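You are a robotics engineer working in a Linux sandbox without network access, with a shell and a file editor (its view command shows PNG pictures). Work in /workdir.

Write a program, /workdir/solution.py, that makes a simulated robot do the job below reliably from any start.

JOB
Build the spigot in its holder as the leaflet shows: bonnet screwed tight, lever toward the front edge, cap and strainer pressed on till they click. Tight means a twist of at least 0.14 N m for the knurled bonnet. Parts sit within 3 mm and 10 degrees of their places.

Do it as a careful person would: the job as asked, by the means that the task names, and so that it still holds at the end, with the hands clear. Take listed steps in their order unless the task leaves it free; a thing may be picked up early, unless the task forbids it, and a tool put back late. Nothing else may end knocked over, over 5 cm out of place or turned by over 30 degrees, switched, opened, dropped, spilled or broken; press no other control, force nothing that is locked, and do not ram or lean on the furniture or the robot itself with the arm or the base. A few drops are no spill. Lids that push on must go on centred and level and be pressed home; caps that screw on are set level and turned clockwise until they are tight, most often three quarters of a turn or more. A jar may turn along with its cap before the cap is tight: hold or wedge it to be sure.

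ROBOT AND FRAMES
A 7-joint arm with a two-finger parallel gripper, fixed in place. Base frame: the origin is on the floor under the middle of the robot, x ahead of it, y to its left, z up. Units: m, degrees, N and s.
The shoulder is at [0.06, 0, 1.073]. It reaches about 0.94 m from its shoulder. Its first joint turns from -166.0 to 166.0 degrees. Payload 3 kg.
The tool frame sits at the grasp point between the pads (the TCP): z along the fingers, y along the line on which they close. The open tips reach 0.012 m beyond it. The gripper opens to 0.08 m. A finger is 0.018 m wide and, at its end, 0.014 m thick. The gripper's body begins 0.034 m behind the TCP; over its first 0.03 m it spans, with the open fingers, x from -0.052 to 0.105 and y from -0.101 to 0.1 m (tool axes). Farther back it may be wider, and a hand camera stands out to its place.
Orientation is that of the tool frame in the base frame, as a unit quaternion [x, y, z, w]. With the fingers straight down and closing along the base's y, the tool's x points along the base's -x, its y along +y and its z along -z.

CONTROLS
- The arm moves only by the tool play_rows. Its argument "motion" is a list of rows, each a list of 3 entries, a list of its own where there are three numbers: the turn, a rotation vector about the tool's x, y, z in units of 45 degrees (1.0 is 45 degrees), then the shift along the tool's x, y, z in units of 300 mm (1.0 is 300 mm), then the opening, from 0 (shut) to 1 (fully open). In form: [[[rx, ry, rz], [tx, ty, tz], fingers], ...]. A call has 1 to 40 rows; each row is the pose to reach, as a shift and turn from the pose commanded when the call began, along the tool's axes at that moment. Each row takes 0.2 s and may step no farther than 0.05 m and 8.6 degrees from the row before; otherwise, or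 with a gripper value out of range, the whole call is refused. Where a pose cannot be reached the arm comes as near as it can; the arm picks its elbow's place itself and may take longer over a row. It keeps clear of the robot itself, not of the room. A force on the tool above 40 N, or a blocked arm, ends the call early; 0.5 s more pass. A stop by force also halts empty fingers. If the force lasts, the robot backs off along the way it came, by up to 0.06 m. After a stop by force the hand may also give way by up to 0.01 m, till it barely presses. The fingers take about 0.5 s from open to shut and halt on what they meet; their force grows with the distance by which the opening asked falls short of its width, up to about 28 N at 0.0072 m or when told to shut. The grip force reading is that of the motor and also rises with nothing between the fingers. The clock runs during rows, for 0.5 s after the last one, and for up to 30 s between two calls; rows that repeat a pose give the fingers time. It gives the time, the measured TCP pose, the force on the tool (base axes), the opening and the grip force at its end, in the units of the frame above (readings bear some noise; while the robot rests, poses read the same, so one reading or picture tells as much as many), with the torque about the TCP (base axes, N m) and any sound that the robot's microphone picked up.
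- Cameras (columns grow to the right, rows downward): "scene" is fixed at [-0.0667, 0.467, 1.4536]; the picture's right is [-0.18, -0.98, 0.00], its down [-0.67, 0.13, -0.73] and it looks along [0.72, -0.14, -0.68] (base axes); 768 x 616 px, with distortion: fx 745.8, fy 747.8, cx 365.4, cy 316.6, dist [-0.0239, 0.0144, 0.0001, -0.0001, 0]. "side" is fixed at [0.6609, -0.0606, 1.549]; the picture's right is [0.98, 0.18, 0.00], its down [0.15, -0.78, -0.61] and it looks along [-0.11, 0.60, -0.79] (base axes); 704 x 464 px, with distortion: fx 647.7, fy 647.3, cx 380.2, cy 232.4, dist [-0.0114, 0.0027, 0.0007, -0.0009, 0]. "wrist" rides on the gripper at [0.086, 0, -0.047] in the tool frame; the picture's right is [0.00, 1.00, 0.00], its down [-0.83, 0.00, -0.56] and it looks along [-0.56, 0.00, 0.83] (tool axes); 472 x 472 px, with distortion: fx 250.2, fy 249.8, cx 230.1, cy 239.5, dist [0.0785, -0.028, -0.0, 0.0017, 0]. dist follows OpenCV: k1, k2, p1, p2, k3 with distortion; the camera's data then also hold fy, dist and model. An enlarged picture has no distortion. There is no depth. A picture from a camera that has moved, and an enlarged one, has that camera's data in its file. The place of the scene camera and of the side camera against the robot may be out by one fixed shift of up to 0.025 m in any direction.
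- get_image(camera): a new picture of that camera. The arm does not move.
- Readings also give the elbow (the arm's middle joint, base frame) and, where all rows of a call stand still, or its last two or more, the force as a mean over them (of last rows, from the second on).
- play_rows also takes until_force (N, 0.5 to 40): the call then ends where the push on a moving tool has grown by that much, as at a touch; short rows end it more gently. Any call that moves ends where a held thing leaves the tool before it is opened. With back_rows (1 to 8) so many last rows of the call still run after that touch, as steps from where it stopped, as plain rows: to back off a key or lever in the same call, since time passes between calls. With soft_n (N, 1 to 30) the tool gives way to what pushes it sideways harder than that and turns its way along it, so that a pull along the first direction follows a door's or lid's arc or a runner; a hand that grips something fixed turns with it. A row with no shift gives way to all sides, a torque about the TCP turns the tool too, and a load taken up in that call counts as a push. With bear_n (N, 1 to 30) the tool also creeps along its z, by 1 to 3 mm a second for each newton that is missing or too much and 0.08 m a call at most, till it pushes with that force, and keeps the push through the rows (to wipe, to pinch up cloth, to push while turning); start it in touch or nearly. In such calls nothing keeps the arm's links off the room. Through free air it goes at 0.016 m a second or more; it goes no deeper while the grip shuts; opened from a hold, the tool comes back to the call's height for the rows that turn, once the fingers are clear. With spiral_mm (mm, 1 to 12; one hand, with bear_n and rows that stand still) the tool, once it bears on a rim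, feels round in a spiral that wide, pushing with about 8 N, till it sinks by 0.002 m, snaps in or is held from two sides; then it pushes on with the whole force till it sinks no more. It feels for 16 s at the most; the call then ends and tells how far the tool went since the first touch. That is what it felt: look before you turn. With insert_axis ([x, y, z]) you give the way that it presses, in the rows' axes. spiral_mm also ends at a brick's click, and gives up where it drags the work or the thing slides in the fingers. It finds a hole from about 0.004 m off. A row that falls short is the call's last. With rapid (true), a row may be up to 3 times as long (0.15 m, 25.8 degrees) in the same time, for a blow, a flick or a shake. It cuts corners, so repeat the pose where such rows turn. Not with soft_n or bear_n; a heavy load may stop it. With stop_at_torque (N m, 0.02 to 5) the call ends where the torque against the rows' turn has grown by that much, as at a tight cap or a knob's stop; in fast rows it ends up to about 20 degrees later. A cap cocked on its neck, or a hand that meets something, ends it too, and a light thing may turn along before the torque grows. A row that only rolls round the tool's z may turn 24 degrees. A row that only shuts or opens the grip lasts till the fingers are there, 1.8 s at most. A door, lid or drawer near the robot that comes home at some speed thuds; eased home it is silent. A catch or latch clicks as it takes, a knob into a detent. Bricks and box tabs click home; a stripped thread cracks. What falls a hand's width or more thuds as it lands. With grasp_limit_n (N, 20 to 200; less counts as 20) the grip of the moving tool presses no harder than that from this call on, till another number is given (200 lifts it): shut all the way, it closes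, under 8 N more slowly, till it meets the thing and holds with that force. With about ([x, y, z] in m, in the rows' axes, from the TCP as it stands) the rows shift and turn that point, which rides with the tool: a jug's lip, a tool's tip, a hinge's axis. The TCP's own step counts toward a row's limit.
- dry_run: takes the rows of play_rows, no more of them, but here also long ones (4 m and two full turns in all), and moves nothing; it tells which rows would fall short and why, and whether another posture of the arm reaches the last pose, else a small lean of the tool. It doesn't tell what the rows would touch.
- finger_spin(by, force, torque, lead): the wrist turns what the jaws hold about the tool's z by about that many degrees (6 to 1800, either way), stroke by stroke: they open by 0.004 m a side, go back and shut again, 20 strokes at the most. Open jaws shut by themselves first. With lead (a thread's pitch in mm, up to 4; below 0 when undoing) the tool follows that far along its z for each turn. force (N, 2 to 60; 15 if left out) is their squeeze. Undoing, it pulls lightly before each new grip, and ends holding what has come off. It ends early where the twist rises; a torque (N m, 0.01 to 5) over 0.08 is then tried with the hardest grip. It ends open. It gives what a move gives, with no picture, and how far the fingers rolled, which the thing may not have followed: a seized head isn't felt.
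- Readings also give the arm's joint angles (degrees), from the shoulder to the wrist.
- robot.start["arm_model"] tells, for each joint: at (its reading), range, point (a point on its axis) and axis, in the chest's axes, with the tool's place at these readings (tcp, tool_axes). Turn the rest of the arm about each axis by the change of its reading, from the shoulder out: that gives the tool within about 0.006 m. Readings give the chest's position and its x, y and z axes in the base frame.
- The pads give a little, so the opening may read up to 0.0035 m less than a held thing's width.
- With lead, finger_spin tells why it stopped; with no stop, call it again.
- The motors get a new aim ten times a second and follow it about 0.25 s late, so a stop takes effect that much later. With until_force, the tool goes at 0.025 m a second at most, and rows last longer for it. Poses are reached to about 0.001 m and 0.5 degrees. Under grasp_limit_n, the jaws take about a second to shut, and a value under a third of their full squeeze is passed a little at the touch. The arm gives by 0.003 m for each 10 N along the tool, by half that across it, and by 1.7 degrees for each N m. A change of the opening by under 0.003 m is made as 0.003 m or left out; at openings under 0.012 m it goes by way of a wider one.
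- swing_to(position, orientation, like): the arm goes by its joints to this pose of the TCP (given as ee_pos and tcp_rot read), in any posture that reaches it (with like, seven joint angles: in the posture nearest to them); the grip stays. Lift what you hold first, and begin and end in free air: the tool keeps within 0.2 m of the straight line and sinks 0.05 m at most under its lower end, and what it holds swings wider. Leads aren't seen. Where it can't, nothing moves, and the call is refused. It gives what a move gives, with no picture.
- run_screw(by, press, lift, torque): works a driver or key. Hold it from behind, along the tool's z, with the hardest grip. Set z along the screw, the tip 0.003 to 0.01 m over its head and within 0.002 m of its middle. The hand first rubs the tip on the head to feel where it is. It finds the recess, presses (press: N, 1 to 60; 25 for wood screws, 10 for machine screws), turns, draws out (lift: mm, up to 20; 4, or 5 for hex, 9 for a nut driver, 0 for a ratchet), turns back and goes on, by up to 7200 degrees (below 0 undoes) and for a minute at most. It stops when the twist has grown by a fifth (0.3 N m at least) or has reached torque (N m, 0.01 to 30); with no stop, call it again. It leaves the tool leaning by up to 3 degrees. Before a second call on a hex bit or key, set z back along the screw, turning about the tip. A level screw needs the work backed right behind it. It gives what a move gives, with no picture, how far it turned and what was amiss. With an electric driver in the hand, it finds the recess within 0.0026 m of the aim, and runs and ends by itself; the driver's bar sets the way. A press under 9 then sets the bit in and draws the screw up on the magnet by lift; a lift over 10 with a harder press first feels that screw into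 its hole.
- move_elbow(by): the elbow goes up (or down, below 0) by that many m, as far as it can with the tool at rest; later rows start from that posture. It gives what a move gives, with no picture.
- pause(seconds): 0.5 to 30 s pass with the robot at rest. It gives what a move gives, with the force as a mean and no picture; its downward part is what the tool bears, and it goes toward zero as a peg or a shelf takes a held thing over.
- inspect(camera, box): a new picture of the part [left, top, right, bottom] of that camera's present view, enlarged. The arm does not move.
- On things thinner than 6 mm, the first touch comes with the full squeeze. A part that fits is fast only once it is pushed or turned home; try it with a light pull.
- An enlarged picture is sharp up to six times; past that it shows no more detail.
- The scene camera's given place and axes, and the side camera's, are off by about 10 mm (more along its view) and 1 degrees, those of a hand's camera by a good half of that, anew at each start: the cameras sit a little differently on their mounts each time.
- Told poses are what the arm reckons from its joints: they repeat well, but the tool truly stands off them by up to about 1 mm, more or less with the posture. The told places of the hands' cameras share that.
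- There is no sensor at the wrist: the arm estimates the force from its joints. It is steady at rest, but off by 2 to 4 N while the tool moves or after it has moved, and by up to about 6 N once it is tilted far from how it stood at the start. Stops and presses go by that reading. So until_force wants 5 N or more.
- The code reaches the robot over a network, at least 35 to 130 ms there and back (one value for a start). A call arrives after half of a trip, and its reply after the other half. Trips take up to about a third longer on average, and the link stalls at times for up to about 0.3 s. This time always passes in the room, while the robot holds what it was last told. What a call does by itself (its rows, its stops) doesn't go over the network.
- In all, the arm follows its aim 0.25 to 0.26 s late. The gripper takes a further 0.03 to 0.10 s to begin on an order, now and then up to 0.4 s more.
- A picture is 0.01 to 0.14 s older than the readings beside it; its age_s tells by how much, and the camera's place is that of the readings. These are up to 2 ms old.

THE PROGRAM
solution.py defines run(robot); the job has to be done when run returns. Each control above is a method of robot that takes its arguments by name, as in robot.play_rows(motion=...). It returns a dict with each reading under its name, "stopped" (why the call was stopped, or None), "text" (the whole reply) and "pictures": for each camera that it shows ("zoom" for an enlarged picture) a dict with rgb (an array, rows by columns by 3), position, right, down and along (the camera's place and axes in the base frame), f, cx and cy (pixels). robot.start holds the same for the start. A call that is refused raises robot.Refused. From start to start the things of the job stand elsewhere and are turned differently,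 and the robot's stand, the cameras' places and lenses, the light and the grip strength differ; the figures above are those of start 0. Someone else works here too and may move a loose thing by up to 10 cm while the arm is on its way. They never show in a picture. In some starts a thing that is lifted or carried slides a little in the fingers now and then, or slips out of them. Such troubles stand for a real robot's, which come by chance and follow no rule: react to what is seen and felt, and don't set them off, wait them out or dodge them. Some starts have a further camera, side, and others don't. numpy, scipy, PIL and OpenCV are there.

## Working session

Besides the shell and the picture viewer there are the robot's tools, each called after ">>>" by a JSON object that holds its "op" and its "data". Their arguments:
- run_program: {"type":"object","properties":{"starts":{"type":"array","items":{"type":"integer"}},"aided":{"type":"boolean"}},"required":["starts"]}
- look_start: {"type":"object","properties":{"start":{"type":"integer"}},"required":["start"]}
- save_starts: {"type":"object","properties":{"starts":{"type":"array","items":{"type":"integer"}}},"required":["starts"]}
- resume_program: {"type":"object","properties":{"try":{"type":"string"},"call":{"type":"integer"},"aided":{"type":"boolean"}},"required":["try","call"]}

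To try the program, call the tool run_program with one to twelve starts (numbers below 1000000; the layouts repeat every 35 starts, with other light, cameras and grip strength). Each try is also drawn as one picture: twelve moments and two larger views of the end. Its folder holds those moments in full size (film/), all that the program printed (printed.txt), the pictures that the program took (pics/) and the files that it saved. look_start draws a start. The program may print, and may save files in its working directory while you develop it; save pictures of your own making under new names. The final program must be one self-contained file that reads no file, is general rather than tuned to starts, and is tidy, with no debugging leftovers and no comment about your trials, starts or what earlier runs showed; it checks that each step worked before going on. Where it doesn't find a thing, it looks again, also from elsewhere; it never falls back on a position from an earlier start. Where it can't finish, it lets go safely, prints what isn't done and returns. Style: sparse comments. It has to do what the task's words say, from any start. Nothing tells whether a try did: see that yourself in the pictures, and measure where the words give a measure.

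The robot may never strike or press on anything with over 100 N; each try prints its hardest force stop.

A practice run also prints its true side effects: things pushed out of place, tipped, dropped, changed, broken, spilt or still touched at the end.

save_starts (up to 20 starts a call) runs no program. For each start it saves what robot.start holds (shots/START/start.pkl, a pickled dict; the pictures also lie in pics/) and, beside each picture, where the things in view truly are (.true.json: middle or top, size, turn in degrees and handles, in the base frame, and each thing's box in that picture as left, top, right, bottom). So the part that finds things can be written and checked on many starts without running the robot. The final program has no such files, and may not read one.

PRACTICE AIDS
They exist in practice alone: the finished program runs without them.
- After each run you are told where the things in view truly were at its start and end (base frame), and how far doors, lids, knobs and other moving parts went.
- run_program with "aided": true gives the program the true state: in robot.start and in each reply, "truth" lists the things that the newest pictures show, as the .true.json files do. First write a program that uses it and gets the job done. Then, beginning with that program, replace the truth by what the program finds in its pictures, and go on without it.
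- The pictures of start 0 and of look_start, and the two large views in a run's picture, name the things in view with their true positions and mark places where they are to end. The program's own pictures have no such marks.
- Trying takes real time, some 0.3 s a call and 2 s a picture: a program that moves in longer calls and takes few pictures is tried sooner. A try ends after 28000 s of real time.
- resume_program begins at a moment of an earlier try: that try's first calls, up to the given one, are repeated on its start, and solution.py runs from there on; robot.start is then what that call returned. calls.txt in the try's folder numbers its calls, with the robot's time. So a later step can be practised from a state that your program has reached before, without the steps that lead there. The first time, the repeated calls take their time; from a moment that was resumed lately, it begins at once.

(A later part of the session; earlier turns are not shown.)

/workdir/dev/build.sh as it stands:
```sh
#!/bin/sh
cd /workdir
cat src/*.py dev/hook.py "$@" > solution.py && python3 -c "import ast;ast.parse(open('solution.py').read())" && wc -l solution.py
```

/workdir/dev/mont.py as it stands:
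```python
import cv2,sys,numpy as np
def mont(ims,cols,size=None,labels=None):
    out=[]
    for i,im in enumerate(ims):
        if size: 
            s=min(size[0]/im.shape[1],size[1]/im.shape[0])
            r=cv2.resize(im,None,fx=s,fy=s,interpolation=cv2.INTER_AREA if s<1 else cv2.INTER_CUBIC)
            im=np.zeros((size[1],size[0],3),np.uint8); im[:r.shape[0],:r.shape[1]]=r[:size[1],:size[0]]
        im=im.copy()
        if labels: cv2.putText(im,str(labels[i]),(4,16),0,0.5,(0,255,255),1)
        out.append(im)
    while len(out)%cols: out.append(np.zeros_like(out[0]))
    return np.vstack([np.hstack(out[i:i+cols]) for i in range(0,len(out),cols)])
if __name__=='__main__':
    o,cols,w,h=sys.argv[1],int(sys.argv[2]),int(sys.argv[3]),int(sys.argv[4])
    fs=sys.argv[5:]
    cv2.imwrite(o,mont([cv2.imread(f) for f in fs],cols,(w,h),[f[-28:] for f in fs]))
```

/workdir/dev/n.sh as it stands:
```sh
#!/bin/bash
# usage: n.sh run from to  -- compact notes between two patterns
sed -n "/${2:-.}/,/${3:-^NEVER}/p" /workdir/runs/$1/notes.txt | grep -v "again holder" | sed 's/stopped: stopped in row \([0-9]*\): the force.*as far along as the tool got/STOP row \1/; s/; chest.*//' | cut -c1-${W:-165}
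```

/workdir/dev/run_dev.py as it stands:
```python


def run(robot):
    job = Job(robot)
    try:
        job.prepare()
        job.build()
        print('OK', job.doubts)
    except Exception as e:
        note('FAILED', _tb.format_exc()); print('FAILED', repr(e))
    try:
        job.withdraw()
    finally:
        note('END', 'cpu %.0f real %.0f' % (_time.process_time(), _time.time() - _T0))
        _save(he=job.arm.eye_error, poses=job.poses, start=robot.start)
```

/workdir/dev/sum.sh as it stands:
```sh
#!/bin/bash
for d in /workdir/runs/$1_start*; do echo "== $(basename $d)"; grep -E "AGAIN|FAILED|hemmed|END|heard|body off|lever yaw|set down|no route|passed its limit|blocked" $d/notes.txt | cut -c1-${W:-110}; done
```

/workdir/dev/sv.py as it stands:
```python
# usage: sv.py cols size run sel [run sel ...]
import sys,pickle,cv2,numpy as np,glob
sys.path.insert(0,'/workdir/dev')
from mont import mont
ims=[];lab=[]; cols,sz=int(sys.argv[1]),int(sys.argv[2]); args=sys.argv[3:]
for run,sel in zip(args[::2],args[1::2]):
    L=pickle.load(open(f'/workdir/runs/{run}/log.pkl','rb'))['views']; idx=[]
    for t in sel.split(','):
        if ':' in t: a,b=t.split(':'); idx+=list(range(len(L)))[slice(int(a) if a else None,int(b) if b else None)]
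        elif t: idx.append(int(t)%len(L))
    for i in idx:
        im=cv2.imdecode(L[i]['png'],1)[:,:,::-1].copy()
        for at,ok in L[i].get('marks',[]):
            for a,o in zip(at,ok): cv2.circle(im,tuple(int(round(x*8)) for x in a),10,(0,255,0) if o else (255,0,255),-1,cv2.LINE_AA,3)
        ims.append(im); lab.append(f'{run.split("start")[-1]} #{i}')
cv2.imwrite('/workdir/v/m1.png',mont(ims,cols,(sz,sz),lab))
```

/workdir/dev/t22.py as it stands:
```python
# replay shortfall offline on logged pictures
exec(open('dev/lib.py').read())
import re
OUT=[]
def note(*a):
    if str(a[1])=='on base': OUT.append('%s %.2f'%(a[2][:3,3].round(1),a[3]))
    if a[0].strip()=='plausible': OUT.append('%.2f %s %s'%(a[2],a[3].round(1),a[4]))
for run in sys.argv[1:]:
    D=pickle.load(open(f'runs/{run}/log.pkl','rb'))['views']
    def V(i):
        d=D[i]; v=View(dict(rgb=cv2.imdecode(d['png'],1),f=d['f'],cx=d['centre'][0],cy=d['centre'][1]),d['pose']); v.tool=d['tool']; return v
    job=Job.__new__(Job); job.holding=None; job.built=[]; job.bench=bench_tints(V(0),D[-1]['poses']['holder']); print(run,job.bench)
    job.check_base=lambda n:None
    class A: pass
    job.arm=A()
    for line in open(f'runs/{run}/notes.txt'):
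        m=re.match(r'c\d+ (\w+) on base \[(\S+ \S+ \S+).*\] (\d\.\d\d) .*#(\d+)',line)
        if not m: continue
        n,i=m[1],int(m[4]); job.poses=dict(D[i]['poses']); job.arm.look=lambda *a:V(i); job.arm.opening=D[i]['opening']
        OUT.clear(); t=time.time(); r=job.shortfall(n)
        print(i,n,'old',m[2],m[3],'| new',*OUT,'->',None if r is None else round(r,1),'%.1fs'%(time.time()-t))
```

```bash
cd /workdir && OMP_NUM_THREADS=1 python3 dev/t22.py 040_start0 2>&1 | tail -12; dev/build.sh dev/run_dev.py
```

```text
040_start0 [-0.13612297 -0.05711814  4.90140728]
37 body old -0.59 0.38 0.05 0.82 | new [-0.6  0.4  0. ] 0.82 -> 0.0 0.4s
48 liner old -0.1 0.6 25.4 0.76 | new [-0.1  0.6 25.4] 0.76 -> 25.4 0.3s
53 liner old 0.1 -0.3 2.5 0.69 | new [ 0.1 -0.3  2.5] 0.69 -> 2.5 0.3s
58 liner old 0.3 0.1 0.2 0.71 | new [0.3 0.1 0.2] 0.71 -> 0.2 0.3s
69 core old -0.3 0.0 0.0 0.71 | new [-0.3  0.   0. ] 0.71 -> 0.0 0.3s
82 seal old 0.1 -0.2 -1.0 0.31 | new [ 0.7  0.5 20.3] 0.76 -> 20.3 2.1s
86 seal old -0.0 0.2 20.6 0.32 | new [-0.5  0.4 20. ] 0.86 -> 20.0 2.1s
90 seal old -0.4 0.2 -4.2 0.42 | new [ 0.5  0.6 20.1] 0.78 -> 20.1 2.1s
94 seal old -0.0 -0.1 -0.6 0.34 | new [ 0.7 -0.3 20. ] 0.83 -> 20.0 2.1s
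1929 solution.py
```

>>> {"op": "run_program", "data": {"starts": [0,1,3,4], "aided": true}}

```text
start 0: the program ran to its end; ended at 574 s after 404 calls; force stops 0; side effects: none; picture: runs/041_start0/film.png
truly, at the start (base frame, m): spigot body middle [0.444, 0.559, 0.758], turned 1.0 degrees; valve liner middle [0.666, 0.426, 0.755], turned 46.0 degrees; valve core middle [0.471, 0.409, 0.773], turned 50.0 degrees; stem seal middle [0.716, 0.389, 0.755], turned -30.0 degrees; spigot lever middle [0.52, 0.323, 0.746], turned -6.0 degrees; shank gasket middle [0.688, 0.341, 0.762], turned -120.0 degrees; knurled bonnet middle [0.524, 0.61, 0.75], turned -38.0 degrees; stem cap middle [0.528, 0.395, 0.748], turned -14.0 degrees; mesh strainer middle [0.663, 0.289, 0.757], turned 136.0 degrees
truly, at the end (base frame, m): spigot body middle [0.594, 0.475, 0.792], turned -45.0 degrees; valve liner middle [0.594, 0.475, 0.793], turned 135.0 degrees; valve core middle [0.594, 0.475, 0.811], turned -43.0 degrees; stem seal middle [0.594, 0.475, 0.811], turned -114.0 degrees; spigot lever middle [0.58, 0.459, 0.828], turned -43.0 degrees; shank gasket middle [0.615, 0.453, 0.792], turned -135.0 degrees; knurled bonnet middle [0.594, 0.475, 0.812], turned -31.0 degrees; stem cap middle [0.594, 0.475, 0.843], turned 23.0 degrees; mesh strainer middle [0.641, 0.427, 0.792], turned 45.0 degrees; parts rest middle [0.689, 0.342, 0.748], turned -30.0 degrees; spigot leaflet middle [0.768, 0.691, 0.873], turned -31.0 degrees; gift bottle middle [0.37, 0.691, 0.812], turned -45.0 degrees; gift bottle middle [0.43, 0.751, 0.812], turned -20.0 degrees; gift bottle middle [0.31, 0.631, 0.812], turned -70.0 degrees; mint infuser middle [0.919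, 0.148, 0.763], turned -45.0 degrees; berry infuser middle [0.856, 0.085, 0.763], turned -45.0 degrees
OK []

start 1: the program ran to its end; ended at 627 s after 485 calls; force stops 2, the hardest at 40 N; side effects: none; picture: runs/041_start1/film.png
truly, at the start (base frame, m): spigot body middle [0.653, 0.496, 0.758], turned -120.0 degrees; valve liner middle [0.29, 0.452, 0.755], turned 67.0 degrees; valve core middle [0.29, 0.674, 0.773], turned 54.0 degrees; stem seal middle [0.566, 0.662, 0.755], turned -12.0 degrees; spigot lever middle [0.382, 0.438, 0.746], turned -75.0 degrees; shank gasket middle [0.555, 0.608, 0.762], turned -102.0 degrees; knurled bonnet middle [0.326, 0.524, 0.75], turned -165.0 degrees; stem cap middle [0.506, 0.473, 0.748], turned 111.0 degrees; mesh strainer middle [0.548, 0.551, 0.757], turned 155.0 degrees
truly, at the end (base frame, m): spigot body middle [0.435, 0.554, 0.792], turned 1.0 degrees; valve liner middle [0.435, 0.555, 0.794], turned 1.0 degrees; valve core middle [0.435, 0.555, 0.811], turned -3.0 degrees; stem seal middle [0.435, 0.555, 0.811], turned -138.0 degrees; spigot lever middle [0.434, 0.534, 0.828], turned -3.0 degrees; shank gasket middle [0.465, 0.555, 0.791], turned -89.0 degrees; knurled bonnet middle [0.435, 0.554, 0.812], turned -125.0 degrees; stem cap middle [0.435, 0.555, 0.843], turned 100.0 degrees; mesh strainer middle [0.502, 0.555, 0.792], turned -90.0 degrees; parts rest middle [0.555, 0.607, 0.748], turned -12.0 degrees; spigot leaflet middle [0.434, 0.869, 0.873], turned 8.0 degrees; gift bottle middle [0.123, 0.55, 0.812], turned 0.0 degrees; gift bottle middle [0.123, 0.635, 0.812], turned 25.0 degrees; gift bottle middle [0.123, 0.465, 0.812], turned -25.0 degrees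; mint infuser middle [0.895, 0.555, 0.763], turned 0.0 degrees; ginger infuser middle [0.895, 0.645, 0.763], turned 0.0 degrees
OK []

start 3: the program ran to its end; ended at 642 s after 440 calls; force stops 0; side effects: none; picture: runs/041_start3/film.png
truly, at the start (base frame, m): spigot body middle [0.257, 0.546, 0.758], turned 146.0 degrees; valve liner middle [0.497, 0.438, 0.755], turned -149.0 degrees; valve core middle [0.545, 0.731, 0.773], turned -152.0 degrees; stem seal middle [0.578, 0.659, 0.755], turned -20.0 degrees; spigot lever middle [0.423, 0.487, 0.746], turned 26.0 degrees; shank gasket middle [0.56, 0.607, 0.762], turned -110.0 degrees; knurled bonnet middle [0.347, 0.607, 0.75], turned 176.0 degrees; stem cap middle [0.546, 0.422, 0.748], turned 66.0 degrees; mesh strainer middle [0.545, 0.552, 0.757], turned 147.0 degrees; gift bottle middle [0.123, 0.515, 0.812], turned -25.0 degrees; gift bottle middle [0.123, 0.6, 0.812], turned 0.0 degrees; carrying handle middle [-0.045, 0.476, 0.761], turned 90.0 degrees; handle rest middle [-0.045, 0.475, 0.749], turned 0.0 degrees; gift bottle middle [0.123, 0.685, 0.812], turned 25.0 degrees
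truly, at the end (base frame, m): spigot body middle [0.436, 0.605, 0.792], turned -1.0 degrees; valve liner middle [0.436, 0.605, 0.793], turned -91.0 degrees; valve core middle [0.436, 0.606, 0.811], turned 179.0 degrees; stem seal middle [0.435, 0.606, 0.811], turned -49.0 degrees; spigot lever middle [0.435, 0.585, 0.828], turned -1.0 degrees; shank gasket middle [0.465, 0.605, 0.792], turned -91.0 degrees; knurled bonnet middle [0.435, 0.605, 0.812], turned 140.0 degrees; stem cap middle [0.436, 0.606, 0.843], turned 91.0 degrees; mesh strainer middle [0.502, 0.604, 0.792], turned -92.0 degrees; parts rest middle [0.56, 0.609, 0.748], turned -19.0 degrees; spigot leaflet middle [0.423, 0.918, 0.873], turned 0.0 degrees; gift bottle middle [0.123, 0.6, 0.812], turned 0.0 degrees; gift bottle middle [0.123, 0.685, 0.812], turned 25.0 degrees; gift bottle middle [0.123, 0.515, 0.812], turned -25.0 degrees; mint infuser middle [0.895, 0.605, 0.763], turned 0.0 degrees; ginger infuser middle [0.895, 0.695, 0.763], turned 0.0 degrees
OK []

start 4: the program ran to its end; ended at 625 s after 327 calls; force stops 0; side effects: none; picture: runs/041_start4/film.png
truly, at the start (base frame, m): spigot body middle [0.597, 0.11, 0.758], turned 135.0 degrees; valve liner middle [0.656, 0.196, 0.755], turned -154.0 degrees; valve core middle [0.698, 0.318, 0.773], turned -46.0 degrees; stem seal middle [0.94, 0.046, 0.755], turned -54.0 degrees; spigot lever middle [0.75, -0.047, 0.746], turned 36.0 degrees; shank gasket middle [0.896, 0.013, 0.762], turned -144.0 degrees; knurled bonnet middle [0.701, 0.233, 0.75], turned -36.0 degrees; stem cap middle [0.746, -0.137, 0.748], turned -35.0 degrees; mesh strainer middle [0.853, -0.024, 0.757], turned 113.0 degrees
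truly, at the end (base frame, m): spigot body middle [0.77, 0.085, 0.792], turned -45.0 degrees; valve liner middle [0.77, 0.085, 0.794], turned -135.0 degrees; valve core middle [0.77, 0.085, 0.811], turned -132.0 degrees; stem seal middle [0.557, 0.098, 0.742], turned -116.0 degrees; spigot lever middle [0.75, -0.047, 0.746], turned 36.0 degrees; shank gasket middle [0.896, 0.013, 0.762], turned -144.0 degrees; knurled bonnet middle [0.701, 0.233, 0.75], turned -36.0 degrees; stem cap middle [0.746, -0.137, 0.748], turned -35.0 degrees; mesh strainer middle [0.853, -0.024, 0.757], turned 113.0 degrees; gift bottle middle [0.486, 0.242, 0.812], turned -70.0 degrees; gift bottle middle [0.547, 0.302, 0.812], turned -45.0 degrees; gift bottle middle [0.607, 0.362, 0.812], turned -20.0 degrees; carrying handle middle [0.34, 0.333, 0.761], turned 45.0 degrees; handle rest middle [0.339, 0.332, 0.749], turned -45.0 degrees; carrier base middle [0.424, 0.417, 0.746], turned -45.0 degrees; parts rest middle [0.895, 0.013, 0.748], turned -54.0 degrees
FAILED Unfinished('the seal had to be set down first')
```

```bash
cd /workdir && dev/sum.sh 041; dev/n.sh 041_start4 "DONE core" "AGAIN" | head -30
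```

```text
== 041_start0
c255 lever yaw 65.72 core 65.42 [('core', [0.595, 0.473, 0.811], 22.0, 0), ('seal', [0.595, 0.474, 0.811], -63
c270 lever yaw -0.17 core -1.24 [('core', [0.595, 0.474, 0.811], -45.0, 0), ('seal', [0.595, 0.474, 0.811], -1
c307    heard snap in play_rows
c382    heard snap in play_rows
c391 body off [-2.23 0.02 0.15 | 0.0 0.1 -1.5]
c403 body off [-1.08 0.48 0.01 | -0.0 -0.0 -0.6]
c404 END cpu 134 real 638
== 041_start1
c228    stopped: stopped in row 2: the force on the tool passed its limit at 40 N (the readings are from after
c253    stopped: stopped in row 2: the force on the tool passed its limit at 40 N (the readings are from after
c318 lever yaw -41.82 core -40.87 [('core', [0.435, 0.555, 0.811], -42.0, 0), ('seal', [0.435, 0.555, 0.811], 
c332 lever yaw -0.54 core -0.34 [('core', [0.435, 0.555, 0.811], -1.0, 1), ('seal', [0.435, 0.555, 0.811], -13
c367    heard snap in play_rows
c381 gasket set down at [-60.0 -145.0 15.9 | z 1.000 0.012 -0.001 yaw -89.6] 0
c386 AGAIN the gasket would not go in
c453    heard snap in play_rows
c460 body off [-1.87 0.29 0.22 | 0.1 -0.1 -0.2]
c472 body off [-1.77 0.12 0.01 | -0.0 0.0 -0.2]
c484 body off [-0.79 -0.38 0.01 | -0.0 0.0 0.7]
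c485 END cpu 109 real 682
== 041_start3
c268 lever yaw -88.21 core -86.15 [('core', [0.437, 0.605, 0.811], 92.0, 0), ('seal', [0.437, 0.605, 0.811], -
c283 lever yaw 0.37 core 0.37 [('core', [0.436, 0.605, 0.811], -180.0, 0), ('seal', [0.436, 0.605, 0.811], -48
c320    heard snap in play_rows
c396    heard snap in play_rows
c405 body off [-2.71 -0.10 0.23 | 0.1 0.2 1.0]
c417 body off [-1.42 -0.13 0.01 | 0.0 -0.0 0.7]
c429 body off [-1.41 -0.20 0.01 | -0.0 -0.0 1.1]
c440 END cpu 120 real 671
== 041_start4
c33 hemmed in seal
c45 seal set down at [-20.0 -145.0 2.3 | z 0.001 -0.001 1.000 yaw -24.9] 5
c46 AGAIN the seal has left the fingers
c63 seal set down at [-20.0 -145.0 2.3 | z 0.001 -0.001 1.000 yaw 95.1] 0
c64 AGAIN the seal has left the fingers
c81 seal set down at [-20.0 -145.0 2.3 | z 0.001 -0.001 1.000 yaw 95.1] 5
c212 AGAIN the seal has left the fingers
c228 seal set down at [-160.0 -145.0 2.3 | z 0.001 -0.001 1.000 yaw 95.2] 0
c230 seal set down at [-160.0 -145.0 2.3 | z 0.001 -0.001 1.000 yaw 95.2] 0
c236 AGAIN the seal had to be set down first
c247 seal set down at [-160.0 -145.0 2.3 | z 0.001 -0.001 1.000 yaw 95.1] 0
c252 AGAIN the seal had to be set down first
c254 AGAIN the seal is not where it was
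c271 seal set down at [-160.0 -145.0 2.3 | z 0.001 -0.001 1.000 yaw 95.1] 0
c277 AGAIN the seal had to be set down first
c288 seal set down at [-100.0 -145.0 2.3 | z 0.001 -0.001 1.000 yaw 95.0] 0
c294 AGAIN the seal had to be set down first
c305 seal set down at [-160.0 -145.0 2.3 | z 0.001 -0.001 1.000 yaw 94.8] 5
c310 AGAIN the seal had to be set down first
c321 seal set down at [-160.0 -145.0 2.3 | z 0.001 -0.001 1.000 yaw 95.0] 5
c326 AGAIN the seal had to be set down first
c326 FAILED Traceback (most recent call last):
<run_path>.Unfinished: the seal had to be set down first
c327 END cpu 330 real 707
c200 DONE core
c200 seal plan lean 0 roll -20 G [-0.0 0.0 12.0 | z 0.000 -0.000 -1.000 yaw 150.0] 25.70
c202 seal lies [656.6 -1.0 741.6 | z 0.002 0.003 1.000 yaw 50.0] 0.80 change [2.93 0.24 -0.01 | 0.1 0.1 -0.1] #83
c202 seal plan lean 0 roll -35 G [-0.0 0.0 12.0 | z 0.000 -0.000 -1.000 yaw 165.0] 25.70
c205 seal lies [656.6 -0.8 741.9 | z 0.004 0.005 1.000 yaw 50.0] 0.76 change [0.19 0.08 0.29 | -0.0 0.1 -0.0] #84
c207    grip 24.40 25.10 1.80
c208    grip 33.70 34.00 0.00
c209    grip 23.10 24.40 3.60
c211 in hand [0.1 0.0 12.1 | z -0.011 0.001 -1.000 yaw 179.9] 0.70 change [0.3, -0.6, -0.6] [-0.1, 0.6, -0.1] open 24.40 3.30 #85
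c211 seal deliver lean 1 roll -41 drop 22.0
c212    stopped: stopped in row 4: the held thing left the tool; the commanded pose is now the measured one [0.3, -0.2, -1.8]
c212 AGAIN the seal has left the fingers
```

```bash
cd /workdir && grep -h -E "   grip|left the tool" runs/041_start*/notes.txt | cut -c1-70 | head -60; dev/n.sh 041_start4 "hemmed" "c64" | head -40;  dev/n.sh 041_start4 "c212" "c236" | head -40
```

```text
c38    grip 0 33.60 27.90
c61    grip 0 24.80 27.90
c129    grip 0 9.20 27.90
c153    grip 24.40 25.60 3.90
c154    grip 33.70 33.60 0.10
c155    grip 23.10 25.20 8.90
c203    grip 0 41.60 28.00
c237    grip 0 19.20 28.30
c262    grip 0 19.20 28.00
c277    grip 0 16.00 28.00
c319    grip 30.50 30.80 2.50
c320    grip 39.80 39.60 0.10
c321    grip 29.20 30.00 3.20
c371    grip 0 22.00 27.80
c398    grip 0 22.00 28.10
c39    grip 0 33.60 45.10
c61    grip 0 24.60 45.50
c127    grip 0 9.90 45.30
c151    grip 24.40 24.90 0.10
c152    grip 33.70 33.90 0.10
c153    grip 23.10 24.40 7.10
c266    grip 0 40.90 45.40
c300    grip 0 11.00 44.70
c325    grip 0 18.60 45.30
c339    grip 0 15.90 44.70
c379    grip 0 5.50 44.60
c393    grip 0 5.50 45.00
c440    grip 0 21.70 45.30
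c467    grip 0 22.00 44.50
c479    grip 0 21.70 45.10
c38    grip 0 33.50 41.50
c61    grip 0 25.40 41.30
c129    grip 0 9.00 41.10
c157    grip 24.40 25.40 4.70
c158    grip 33.70 33.10 0.10
c159    grip 23.10 25.00 7.50
c214    grip 0 41.00 40.80
c248    grip 0 19.10 41.00
c275    grip 0 18.70 40.80
c290    grip 0 16.00 40.50
c334    stopped: stopped in row 2: the held thing left the tool; the c
c334    grip 30.50 30.40 2.20
c335    grip 39.80 39.80 0.10
c336    grip 29.20 29.30 5.30
c385    grip 0 21.80 40.40
c412    grip 0 21.80 40.90
c424    grip 0 21.80 40.60
c436    grip 0 21.80 41.30
c41    grip 24.40 24.80 0.00
c42    grip 33.70 33.70 0.10
c43    grip 23.10 24.40 4.00
c46    stopped: stopped in row 20: the held thing left the tool; the c
c59    grip 24.40 24.80 0.00
c60    grip 33.70 33.70 0.10
c61    grip 23.10 23.80 2.90
c64    stopped: stopped in row 3: the held thing left the tool; the co
c77    grip 24.40 24.80 0.10
c78    grip 33.70 33.70 0.00
c79    grip 23.10 23.80 3.10
c93    grip 0 33.70 24.10
c33 hemmed in seal
c33 seal plan lean 39 roll -167 G [-3.8 -3.8 13.8 | z 0.455 0.455 -0.766 yaw 45.0] 25.70
c36 seal lies [940.8 46.4 754.4 | z 0.013 0.011 1.000 yaw -53.5] 0.83 change [-0.84 -1.47 -0.14 | 0.0 -0.0 0.0] #25
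c36 seal plan lean 39 roll -184 G [-2.7 -4.6 13.8 | z 0.321 0.557 -0.766 yaw 60.0] 25.70
c39 seal lies [940.9 46.3 754.6 | z 0.011 0.010 1.000 yaw -53.4] 0.85 change [0.13 -0.04 0.20 | 0.1 -0.0 0.1] #26
c41    grip 24.40 24.80 0.00
c42    grip 33.70 33.70 0.10
c43    grip 23.10 24.40 4.00
c45 in hand [-2.4 0.0 14.1 | z 0.623 -0.003 -0.782 yaw 180.0] 0.72 change [2.0, 0.1, 0.2] [0.0, 1.4, 0.0] open 24.40 3.90 #27
c45 seal set down at [-20.0 -145.0 2.3 | z 0.001 -0.001 1.000 yaw -24.9] 5
c46    stopped: stopped in row 20: the held thing left the tool; the commanded pose is now the measured one [-0.2, 1.0, 1.2]
c46 AGAIN the seal has left the fingers
c49 rest [896.3 12.7 739.7 | z 0.000 0.000 1.000 yaw -53.6] 0.66
c50 seal on rest [-0.31 55.88 14.85 | -0.6 0.6 0.0] 0.19 #30
c51 spot [50.0 55.0 14.0 | z 0.001 -0.001 1.000 yaw 45.1] seal 0.82 #31
c51 seal plan lean 10 roll 38 G [-1.2 0.7 13.3 | z 0.150 -0.087 -0.985 yaw 150.0] 25.70
c54 seal lies [845.00 89.90 741.95 | -0.1 -0.1 0.3] 0.71 change [0.50 0.08 0.02 | 0.1 -0.2 0.3] #32
c54 seal plan lean 10 roll 38 G [-1.2 0.7 13.3 | z 0.150 -0.087 -0.985 yaw 150.0] 25.70
c57 seal lies [844.84 89.84 742.22 | -0.1 -0.2 0.3] 0.64 change [-0.17 -0.06 0.27 | -0.0 -0.1 0.0] #33
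c59    grip 24.40 24.80 0.00
c60    grip 33.70 33.70 0.10
c61    grip 23.10 23.80 2.90
c63 in hand [2.7 0.1 11.6 | z -0.202 -0.002 -0.979 yaw 180.0] 0.81 change [1.4, -0.2, -1.6] [0.1, 1.8, -0.0] open 23.80 2.40 #34
c63 seal set down at [-20.0 -145.0 2.3 | z 0.001 -0.001 1.000 yaw 95.1] 0
c64    stopped: stopped in row 3: the held thing left the tool; the commanded pose is now the measured one [0.0, -0.5, -1.9]
c212    stopped: stopped in row 4: the held thing left the tool; the commanded pose is now the measured one [0.3, -0.2, -1.8]
c212 AGAIN the seal has left the fingers
c215 rest [897.0 12.8 739.7 | z 0.000 0.000 1.000 yaw -53.7] 0.69
c216 seal on rest [-1.12 54.62 14.84 | -0.8 -0.4 0.0] 0.15 #88
c217 spot [-20.0 -140.0 14.0 | z 0.001 -0.001 1.000 yaw 45.1] seal 0.93 #89
c217 seal plan lean 0 roll -45 G [-0.0 -0.0 12.0 | z 0.000 0.000 -1.000 yaw -135.0] 25.70
c219 seal lies [657.13 -1.48 741.75 | -0.1 0.1 0.0] 0.79 change [0.35 0.38 -0.19 | -0.1 0.1 0.0] #90
c219 seal plan lean 0 roll -45 G [-0.0 -0.0 12.0 | z 0.000 0.000 -1.000 yaw -135.0] 25.70
c222 seal lies [657.24 -1.32 741.99 | -0.2 0.2 -0.0] 0.75 change [0.11 0.16 0.24 | -0.1 0.1 -0.0] #91
c224    grip 24.40 23.80 4.20
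c225    grip 33.70 34.00 0.00
c226    grip 23.10 24.10 3.50
c228 in hand [0.2 0.1 11.6 | z -0.016 -0.003 -1.000 yaw 179.9] 0.68 change [0.3, -0.1, -0.5] [-0.1, 0.6, -0.1] open 24.40 3.20 #92
c228 seal set down at [-160.0 -145.0 2.3 | z 0.001 -0.001 1.000 yaw 95.2] 0
c230 in hand [1.3 0.1 10.8 | z -0.034 -0.004 -0.999 yaw 179.8] 0.77 change [1.1, 0.0, -0.8] [-0.1, 1.0, -0.1] open 24.10 3.30 #93
c230 seal set down at [-160.0 -145.0 2.3 | z 0.001 -0.001 1.000 yaw 95.2] 0
c232 in hand [1.5 0.1 10.7 | z -0.035 -0.004 -0.999 yaw 179.8] 0.74 change [0.2, 0.0, -0.1] [0.0, 0.1, -0.0] open 24.10 3.40 #94
c236 AGAIN the seal had to be set down first
```

```bash
cd /workdir && dev/n.sh 041_start1 "DONE seal" "DONE bonnet" | head -70;  dev/n.sh 041_start1 "DONE cap" "c386" | head -40
```

```text
c259 DONE seal
c259 bonnet plan lean 1 roll 4 G [-0.0 -0.0 19.5 | z 0.000 0.000 -1.000 yaw -120.0] 42.00
c261 bonnet lies [325.88 525.73 740.33 | 0.1 0.5 -1.2] 0.66 change [1.74 -0.92 0.59 | 0.1 -0.5 -0.5] #106
c261 bonnet plan lean 1 roll 4 G [-0.0 -0.0 19.5 | z 0.000 0.000 -1.000 yaw -120.0] 42.00
c264 bonnet lies [325.84 525.75 740.68 | 0.1 0.1 -2.0] 0.84 change [-0.04 0.02 0.34 | 0.0 -0.5 -0.8] #107
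c266    grip 0 40.90 45.40
c268 in hand [-0.3 0.1 19.3 | z 0.005 0.010 -1.000 yaw -119.2] 0.78 change [0.2, -0.3, -0.0] [0.1, 0.1, 0.0] open 40.90 45.40 #108
c268 bonnet deliver lean 0 roll -41 drop 6.0
c270 in hand [-0.4 0.0 19.4 | z 0.005 0.010 -1.000 yaw -119.2] 0.85 change [-0.1, -0.0, 0.1] [-0.0, -0.0, -0.0] open 40.90 44.90 #109
c272    again body [0.20 0.01 0.00 | 0.0 -0.0 0.0] 0.64 #111
c274 in hand [-0.4 0.0 19.4 | z 0.006 0.011 -1.000 yaw -119.2] 0.84 change [0.0, -0.0, -0.0] [0.0, -0.0, 0.0] open 40.90 45.20 #112
c277 in hand [-0.2 0.0 19.3 | z -0.002 0.009 -1.000 yaw -119.2] 0.77 change [0.1, 0.0, -0.1] [-0.1, 0.4, 0.0] open 40.90 44.70 #113
c277 bonnet inserted [-0.12 0.45 5.77 | -0.1 0.4 0.0] [-0.2, 1.3, -1.2] False
c281    again body [-0.19 0.37 0.00 | -0.0 -0.0 -0.1] 0.58 #115
c282 bonnet on base [0.1 -0.2 5.5 | z 0.003 0.001 1.000 yaw 35.1] 0.75 #116
c285    again body [-0.06 0.12 0.00 | 0.0 0.0 0.0] 0.52 #118
c287    spin None 720.00 6 [434.6 556.3 822.5 | z 0.009 0.011 -1.000 yaw -79.1]  [-0.0001, -0.0002, 1.073]
c288    spin the twist at the wrist rose to the torque asked for 382.00 5 [435.4 556.3 821.1 | z 0.010 0.018 -1.000 yaw -113.8] , 1.0, 0.0], [0.0, 0.0, 1.0]]; stops 
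c291    again body [0.75 -0.20 -0.00 | 0.0 -0.0 -0.5] 0.36 #120
c292 bonnet on base [-0.2 -0.1 -0.5 | z 0.005 0.001 1.000 yaw 35.1] 0.77 #121
c293 core after bonnet [0.2 0.3 38.2 | z -0.001 -0.006 1.000 yaw -41.2] 0.81 [6.3, 6.5, 6.1, 6.0, 5.8, 6.0, 6.4, 8.0, 8.1, 8.0, 6.5, 5.9, 6.4, 6.6, 6.0, 6.0, 5.8, 5.
c293 DONE bonnet
c372 DONE cap
c372 gasket plan lean 15 roll -29 G [-15.4 15.1 0.0 | z 0.966 0.259 -0.000 yaw -75.0] 6.10
c374 gasket lies [554.5 606.4 760.5 | z 0.977 -0.213 -0.001 yaw 165.1] 0.57 change [0.20 -3.93 1.05 | 1.2 0.3 0.0] #160
c374 gasket plan lean 15 roll -28 G [-15.4 15.1 0.0 | z 0.966 0.259 -0.000 yaw -75.0] 6.10
c377 gasket lies [554.5 607.5 760.4 | z 0.977 -0.211 -0.003 yaw 166.8] 0.72 change [0.05 1.07 -0.24 | -0.1 0.1 0.0] #161
c379    grip 0 5.50 44.60
c381 in hand [15.2 0.3 10.0 | z -0.009 -1.000 0.010 yaw 1.6] 0.83 change [-3.2, -0.1, -1.0] [-0.3, 0.0, -0.3] open 5.50 44.80 #162
c381 gasket set down at [-60.0 -145.0 15.9 | z 1.000 0.012 -0.001 yaw -89.6] 0
c383 in hand [15.0 0.3 10.1 | z -0.017 -1.000 0.012 yaw 1.7] 0.86 change [-0.2, 0.1, 0.2] [-0.1, -0.0, -0.4] open 5.50 45.00 #163
c386 AGAIN the gasket would not go in
```

```bash
cd /workdir && for s in 0 3; do dev/n.sh 041_start$s "DONE cap" "DONE gasket" | grep -v "  push" | head -30; done;  dev/n.sh 041_start1 "DONE core" "DONE seal" | cut -c1-130 | grep -v "again" | head -120
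```

```text
c312 DONE cap
c312 gasket plan lean 19 roll -125 G [-7.8 0.0 2.8 | z 0.940 -0.000 -0.342 yaw -0.0] 31.80
c314 gasket lies [688.2 340.3 761.8 | z 0.867 -0.497 -0.012 yaw 149.9] 0.86 change [-0.96 1.79 0.54 | -0.9 1.3 -0.0] #138
c314 gasket plan lean 21 roll -126 G [-7.8 0.0 2.8 | z 0.940 -0.000 -0.342 yaw -0.0] 31.80
c317 gasket lies [688.3 340.0 761.9 | z 0.869 -0.494 -0.026 yaw 157.4] 0.84 change [-0.12 -0.12 0.24 | -0.2 0.8 -0.2] #139
c319    grip 30.50 30.80 2.50
c320    grip 39.80 39.60 0.10
c321    grip 29.20 30.00 3.20
c323 in hand [-1.4 -0.3 9.0 | z 0.933 0.005 -0.360 yaw -179.9] 0.82 change [-1.1, -0.4, 0.8] [0.1, 1.7, 0.3] open 30.00 3.40 #140
c323 gasket deliver lean 21 roll -101 drop 20.0
c325 in hand [-1.4 -0.3 9.0 | z 0.934 0.006 -0.358 yaw 179.9] 0.78 change [-0.0, -0.0, 0.0] [0.1, -0.1, 0.0] open 30.00 3.20 #141
c327    again body [0.35 -0.32 0.00 | 0.0 0.0 -0.4] 0.48 #143
c329 in hand [-0.8 -0.3 8.5 | z 0.932 0.015 -0.362 yaw 179.5] 0.73 change [0.6, -0.0, -0.5] [0.3, 0.3, 0.4] open 30.00 3.10 #144
c330    shank [-0.5, -0.3, 0.0] 0.82 #145
c333 in hand [-0.6 -0.4 8.5 | z 0.933 0.016 -0.360 yaw 179.5] 0.78 change [0.2, -0.1, -0.0] [0.0, -0.1, 0.0] open 31.20 7.20 #146
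c333 gasket inserted [-0.39 -0.01 19.84 | 0.3 -0.0 0.3] [3.2, -6.4, -1.2] False
c337    again body [-3.02 0.03 0.01 | -0.0 -0.0 0.4] 0.64 #148
c338 gasket on base [-0.3 -0.1 23.0 | z 0.028 0.004 1.000 yaw -178.8] 0.82 #149
c338 gasket press lean 30 roll -103
c341    again body [-0.55 -0.09 0.01 | -0.0 -0.0 -0.0] 0.67 #151
c359    again body [-0.09 -0.30 0.02 | 0.0 -0.0 0.2] 0.39 #153
c360 gasket on base [-0.9 0.7 1.3 | z 0.038 0.022 0.999 yaw -179.0] 0.79 #154
c363    again body [0.46 0.05 -0.01 | -0.0 -0.0 1.1] 0.65 #156
c364 gasket on base [-0.3 0.0 -0.1 | z 0.001 0.003 1.000 yaw -178.8] 0.72 #157
c364 gasket felt 0.72 seen -0.11
c364    truth [('body', [0.593, 0.475, 0.792], -46.0, 0), ('gasket', [0.613, 0.454, 0.792], -136.0, 90)]
c364 DONE gasket
c325 DONE cap
c325 gasket plan lean 0 roll -110 G [-5.8 0.0 -4.5 | z 1.000 0.000 0.000 yaw 0.0] 31.80
c327 gasket lies [558.5 606.3 761.4 | z -0.939 0.342 0.010 yaw 159.9] 0.80 change [-1.13 0.53 -0.32 | 0.0 -0.7 0.0] #140
c327 gasket plan lean 18 roll -115 G [-7.9 -2.1 1.4 | z 0.951 0.255 -0.174 yaw 15.0] 31.80
c329 gasket lies [558.5 606.0 761.5 | z 0.941 -0.337 -0.016 yaw 158.8] 0.84 change [-0.11 -0.31 0.08 | -0.3 0.4 0.0] #141
c329 gasket plan lean 19 roll -115 G [-7.9 -2.1 1.4 | z 0.951 0.255 -0.174 yaw 15.0] 31.80
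c332 gasket lies [558.7 605.9 761.6 | z 0.943 -0.333 -0.020 yaw 158.0] 0.78 change [-0.11 -0.00 0.20 | -0.2 0.2 0.0] #142
c334    stopped: stopped in row 2: the held thing left the tool; the commanded pose is now the measured one [-0.7, -1.7, -0.6]
c334    grip 30.50 30.40 2.20
c335    grip 39.80 39.80 0.10
c336    grip 29.20 29.30 5.30
c338 in hand [-0.8 0.1 8.8 | z 0.985 0.005 -0.175 yaw -179.3] 0.80 change [-1.4, -0.5, 0.3] [-0.0, 0.5, 0.4] open 29.30 4.90 #143
c338 gasket deliver lean 11 roll -126 drop 20.0
c340 in hand [-0.8 0.1 8.8 | z 0.986 -0.001 -0.168 yaw -177.0] 0.80 change [0.0, 0.0, -0.0] [-0.4, -0.4, -0.2] open 29.30 4.50 #144
c342    again body [0.27 0.11 -0.00 | 0.0 0.0 0.4] 0.47 #146
c344 in hand [-0.3 0.0 8.5 | z 0.986 -0.002 -0.165 yaw -176.4] 0.79 change [0.5, -0.1, -0.3] [-0.1, -0.2, -0.0] open 29.30 4.40 #147
c345    shank [-0.2, -0.7, 0.1] 0.77 #148
c348 in hand [-0.1 0.1 8.4 | z 0.986 -0.008 -0.169 yaw -176.7] 0.74 change [0.3, 0.1, -0.1] [-0.0, 0.2, -0.4] open 31.20 12.50 #149
c348 gasket inserted [0.05 0.55 19.39 | 0.2 0.1 -0.0] [1.8, -0.4, -2.2] False
c352    again body [-2.33 -0.29 0.01 | -0.0 -0.0 -0.2] 0.46 #151
c353 gasket on base [-1.0 -0.4 22.0 | z 0.001 -0.001 1.000 yaw 175.0] 0.73 #152
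c353 gasket press lean 25 roll 45
c357    again body [0.37 0.03 0.00 | 0.0 -0.0 -0.5] 0.63 #154
c376    again body [-2.30 0.01 0.01 | 0.0 0.0 -0.2] 0.51 #156
c377 gasket on base [-0.3 0.1 -0.1 | z -0.008 -0.002 1.000 yaw 175.0] 0.65 #157
c377 gasket felt -2.69 seen -0.12
c377    truth [('body', [0.433, 0.605, 0.792], 0.0, 0), ('gasket', [0.463, 0.604, 0.792], -90.0, 90)]
c377 DONE gasket
c143 DONE core
c143 seal plan lean 20 roll -159 G [-0.8 -0.8 9.4 | z 0.242 0.242 -0.940 yaw 45.0] 25.70
c146 seal lies [565.69 663.20 755.16 | -0.5 -0.1 -11.7] 0.90 change [0.61 -1.31 0.71 | 0.1 0.1 -0.1] #65
c146 seal plan lean 20 roll -159 G [-0.8 -0.8 9.4 | z 0.242 0.242 -0.940 yaw 45.0] 25.70
c149 seal lies [565.31 663.10 755.50 | -0.4 -0.0 -11.8] 0.86 change [-0.35 -0.18 0.33 | 0.1 0.0 -0.0] #66
c151    grip 24.40 24.90 0.10
c152    grip 33.70 33.90 0.10
c153    grip 23.10 24.40 7.10
c155 in hand [-1.7 -0.2 8.8 | z 0.323 -0.003 -0.946 yaw 179.9] 0.57 change [0.8, 0.2, -0.6] [-0.3, 1.3, -0.2] open 24.40 8.20 #67
c155 seal deliver lean 19 roll -37 drop 22.0
c158 in hand [-0.6 -0.0 8.1 | z 0.290 -0.002 -0.957 yaw 180.0] 0.59 change [1.1, 0.2, -0.7] [0.0, 2.0, 0.1] open 24.40 8.10 #68
c163 in hand [0.2 0.1 7.5 | z 0.271 0.009 -0.963 yaw -179.7] 0.69 change [0.8, 0.2, -0.6] [0.5, 1.1, 0.5] open 24.40 7.80 #72
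c165    STOP row 7 [0.0, 1.3, 0.9]
c166 in hand [0.4 0.2 7.4 | z 0.256 0.015 -0.967 yaw -179.6] 0.70 change [0.2, 0.0, -0.2] [0.3, 0.9, 0.2] open 24.40 7.80 #73
c166 seal inserted [-0.19 0.11 27.00 | -0.5 1.1 -0.2] [0.0, 1.3, 0.9] False
c172 seal on base [-0.1 1.2 22.7 | z -0.060 0.000 0.998 yaw 97.1] 0.80 #77
c172 seal press lean 1 roll -36
c178    push -26.5 lag 0.4 [-0.7, -0.4, -0.1] [0.5, -0.0, 24.4] False
c179    push -24.4 lag 1.9 [-0.4, -0.6, 4.6] [0.7, 0.2, 23.4] False
c180    push -23.4 lag 4.0 [-0.9, -0.4, 6.9] [0.9, -0.0, 23.0] False
c181    push -23.0 lag 6.1 [-0.4, -1.2, 10.2] [0.8, 0.5, 22.6] False
c182    push -22.6 lag 7.9 [-0.1, -0.2, 11.8] [0.6, 0.3, 21.9] False
c183    push -21.9 lag 8.1 [0.1, 0.1, 12.1] [0.6, 0.6, 19.6] False
c184    push -19.6 lag 7.8 [-0.5, -1.3, 12.6] [0.6, 0.3, 16.8] False
c185    push -16.8 lag 8.0 [-2.6, -0.9, 11.6] [0.5, 0.4, 14.5] False
c186    push -14.5 lag 9.7 [-2.8, -1.5, 14.8] [0.5, 0.4, 13.7] False
c187    push -13.7 lag 12.2 [-3.6, -2.9, 20.1] [0.6, 0.6, 13.7] False
c188    push -13.7 lag 14.6 [-3.7, -2.8, 24.9] [0.8, 0.5, 13.6] False
c194 seal on base [-0.2 1.6 12.7 | z -0.005 0.044 0.999 yaw 96.6] 0.74 #84
c194 seal felt 13.55 seen 12.67
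c194 seal press lean 0 roll -37
c200    push -16.8 lag 0.4 [-0.5, 0.9, 1.5] [0.4, -0.1, 14.7] False
c201    push -14.7 lag 2.2 [-0.1, -0.1, 6.1] [0.1, 0.1, 14.0] False
c202    push -14.0 lag 4.5 [-1.8, 0.8, 9.2] [0.4, -0.1, 13.8] False
c203    push -13.8 lag 7.0 [-1.6, -0.3, 14.8] [0.3, 0.1, 13.8] False
c204    push -13.8 lag 9.4 [-1.2, 0.2, 17.7] [0.3, -0.0, 13.7] False
c205    push -13.7 lag 11.9 [-2.2, -0.9, 23.1] [0.4, 0.2, 13.7] False
c206    push -13.7 lag 14.3 [-2.1, -0.3, 26.4] [0.5, 0.1, 13.6] False
c207    push -13.6 lag 16.8 [-1.5, -1.1, 29.9] [0.4, 0.2, 13.6] False
c213 seal on base [-0.2 1.6 12.5 | z -0.003 0.026 1.000 yaw 97.5] 0.70 #91
c213 seal felt 13.56 seen 12.47
c213 seal press lean 0 roll -36
c219    push -16.1 lag 0.3 [-1.5, -0.7, -1.0] [0.4, -0.1, 13.9] False
c220    push -13.9 lag 2.6 [-3.0, -2.4, 4.3] [0.6, 0.2, 13.7] False
c221    push -13.7 lag 5.0 [-0.8, -2.2, 7.8] [0.4, 0.1, 13.6] False
c222    push -13.6 lag 7.4 [-1.2, -2.8, 11.4] [0.4, 0.3, 13.5] False
c223    push -13.5 lag 9.9 [-1.3, -2.9, 15.9] [0.4, 0.2, 13.5] False
c224    push -13.5 lag 12.3 [-1.9, -3.7, 19.6] [0.5, 0.3, 13.4] False
c225    push -13.4 lag 14.8 [-2.1, -3.4, 24.6] [0.7, 0.2, 13.4] False
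c226    push -13.4 lag 17.2 [-1.6, -4.4, 27.9] [0.7, 0.5, 13.3] False
c227    push -13.3 lag 19.7 [-2.4, -4.1, 33.1] [0.8, 0.4, 13.3] False
c228    stopped: stopped in row 2: the force on the tool passed its limit at 40 N (the readings are from after the stop); the comm
c234 seal on base [-0.2 1.3 12.0 | z -0.017 0.004 1.000 yaw 98.0] 0.71 #98
c234 seal felt 13.25 seen 12.01
c234 seal press lean 0 roll -36
c240    push -15.4 lag 0.1 [-0.8, 0.1, 0.2] [0.2, -0.6, 13.0] False
c241    push -13.0 lag 2.5 [-0.8, -0.1, 3.8] [0.4, -0.3, 12.9] False
c242    push -12.9 lag 4.9 [-1.3, 0.0, 7.4] [0.5, -0.4, 12.8] False
c243    push -12.8 lag 7.2 [-2.1, -1.2, 12.7] [1.0, -0.0, 12.6] False
c244    push -12.6 lag 8.3 [-0.8, -0.4, 12.8] [0.7, -0.2, 11.2] False
c245    push -11.2 lag 7.8 [-0.6, 0.7, 13.8] [0.5, -0.1, 8.2] False
c246    push -8.2 lag 7.9 [-1.9, 0.4, 14.3] [0.6, -0.4, 5.8] False
c247    push -5.8 lag 8.5 [-1.4, 1.0, 14.3] [0.6, -0.4, 3.9] False
c248    push -3.9 lag 8.5 [-0.4, 0.9, 15.5] [0.8, -0.3, 1.4] False
c249    push -1.4 lag 10.4 [-2.0, -1.5, 19.2] [0.7, -0.4, 0.8] False
c250    push -0.8 lag 12.9 [-3.6, -4.2, 25.2] [0.8, -0.4, 0.8] False
c251    push -0.8 lag 15.3 [-2.0, -3.2, 28.0] [0.8, -0.5, 0.7] False
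c252    push -0.7 lag 17.7 [-2.8, -4.7, 31.7] [0.9, -0.5, 0.6] False
c253    stopped: stopped in row 2: the force on the tool passed its limit at 40 N (the readings are from after the stop); the comm
c259 seal on base [0.3 0.9 -0.3 | z -0.013 -0.017 1.000 yaw 97.7] 0.72 #105
c259 seal felt 0.80 seen -0.28
c259    truth [('body', [0.435, 0.555, 0.792], 1.0, 0), ('seal', [0.435, 0.557, 0.811], -128.0, 2)]
c259 DONE seal
```

```bash
cd /workdir && python3 dev/sv.py 4 400 041_start1 160,161,162,77,84,98,105 041_start4 27,85,92,93,94
```

```text
(no output)
```

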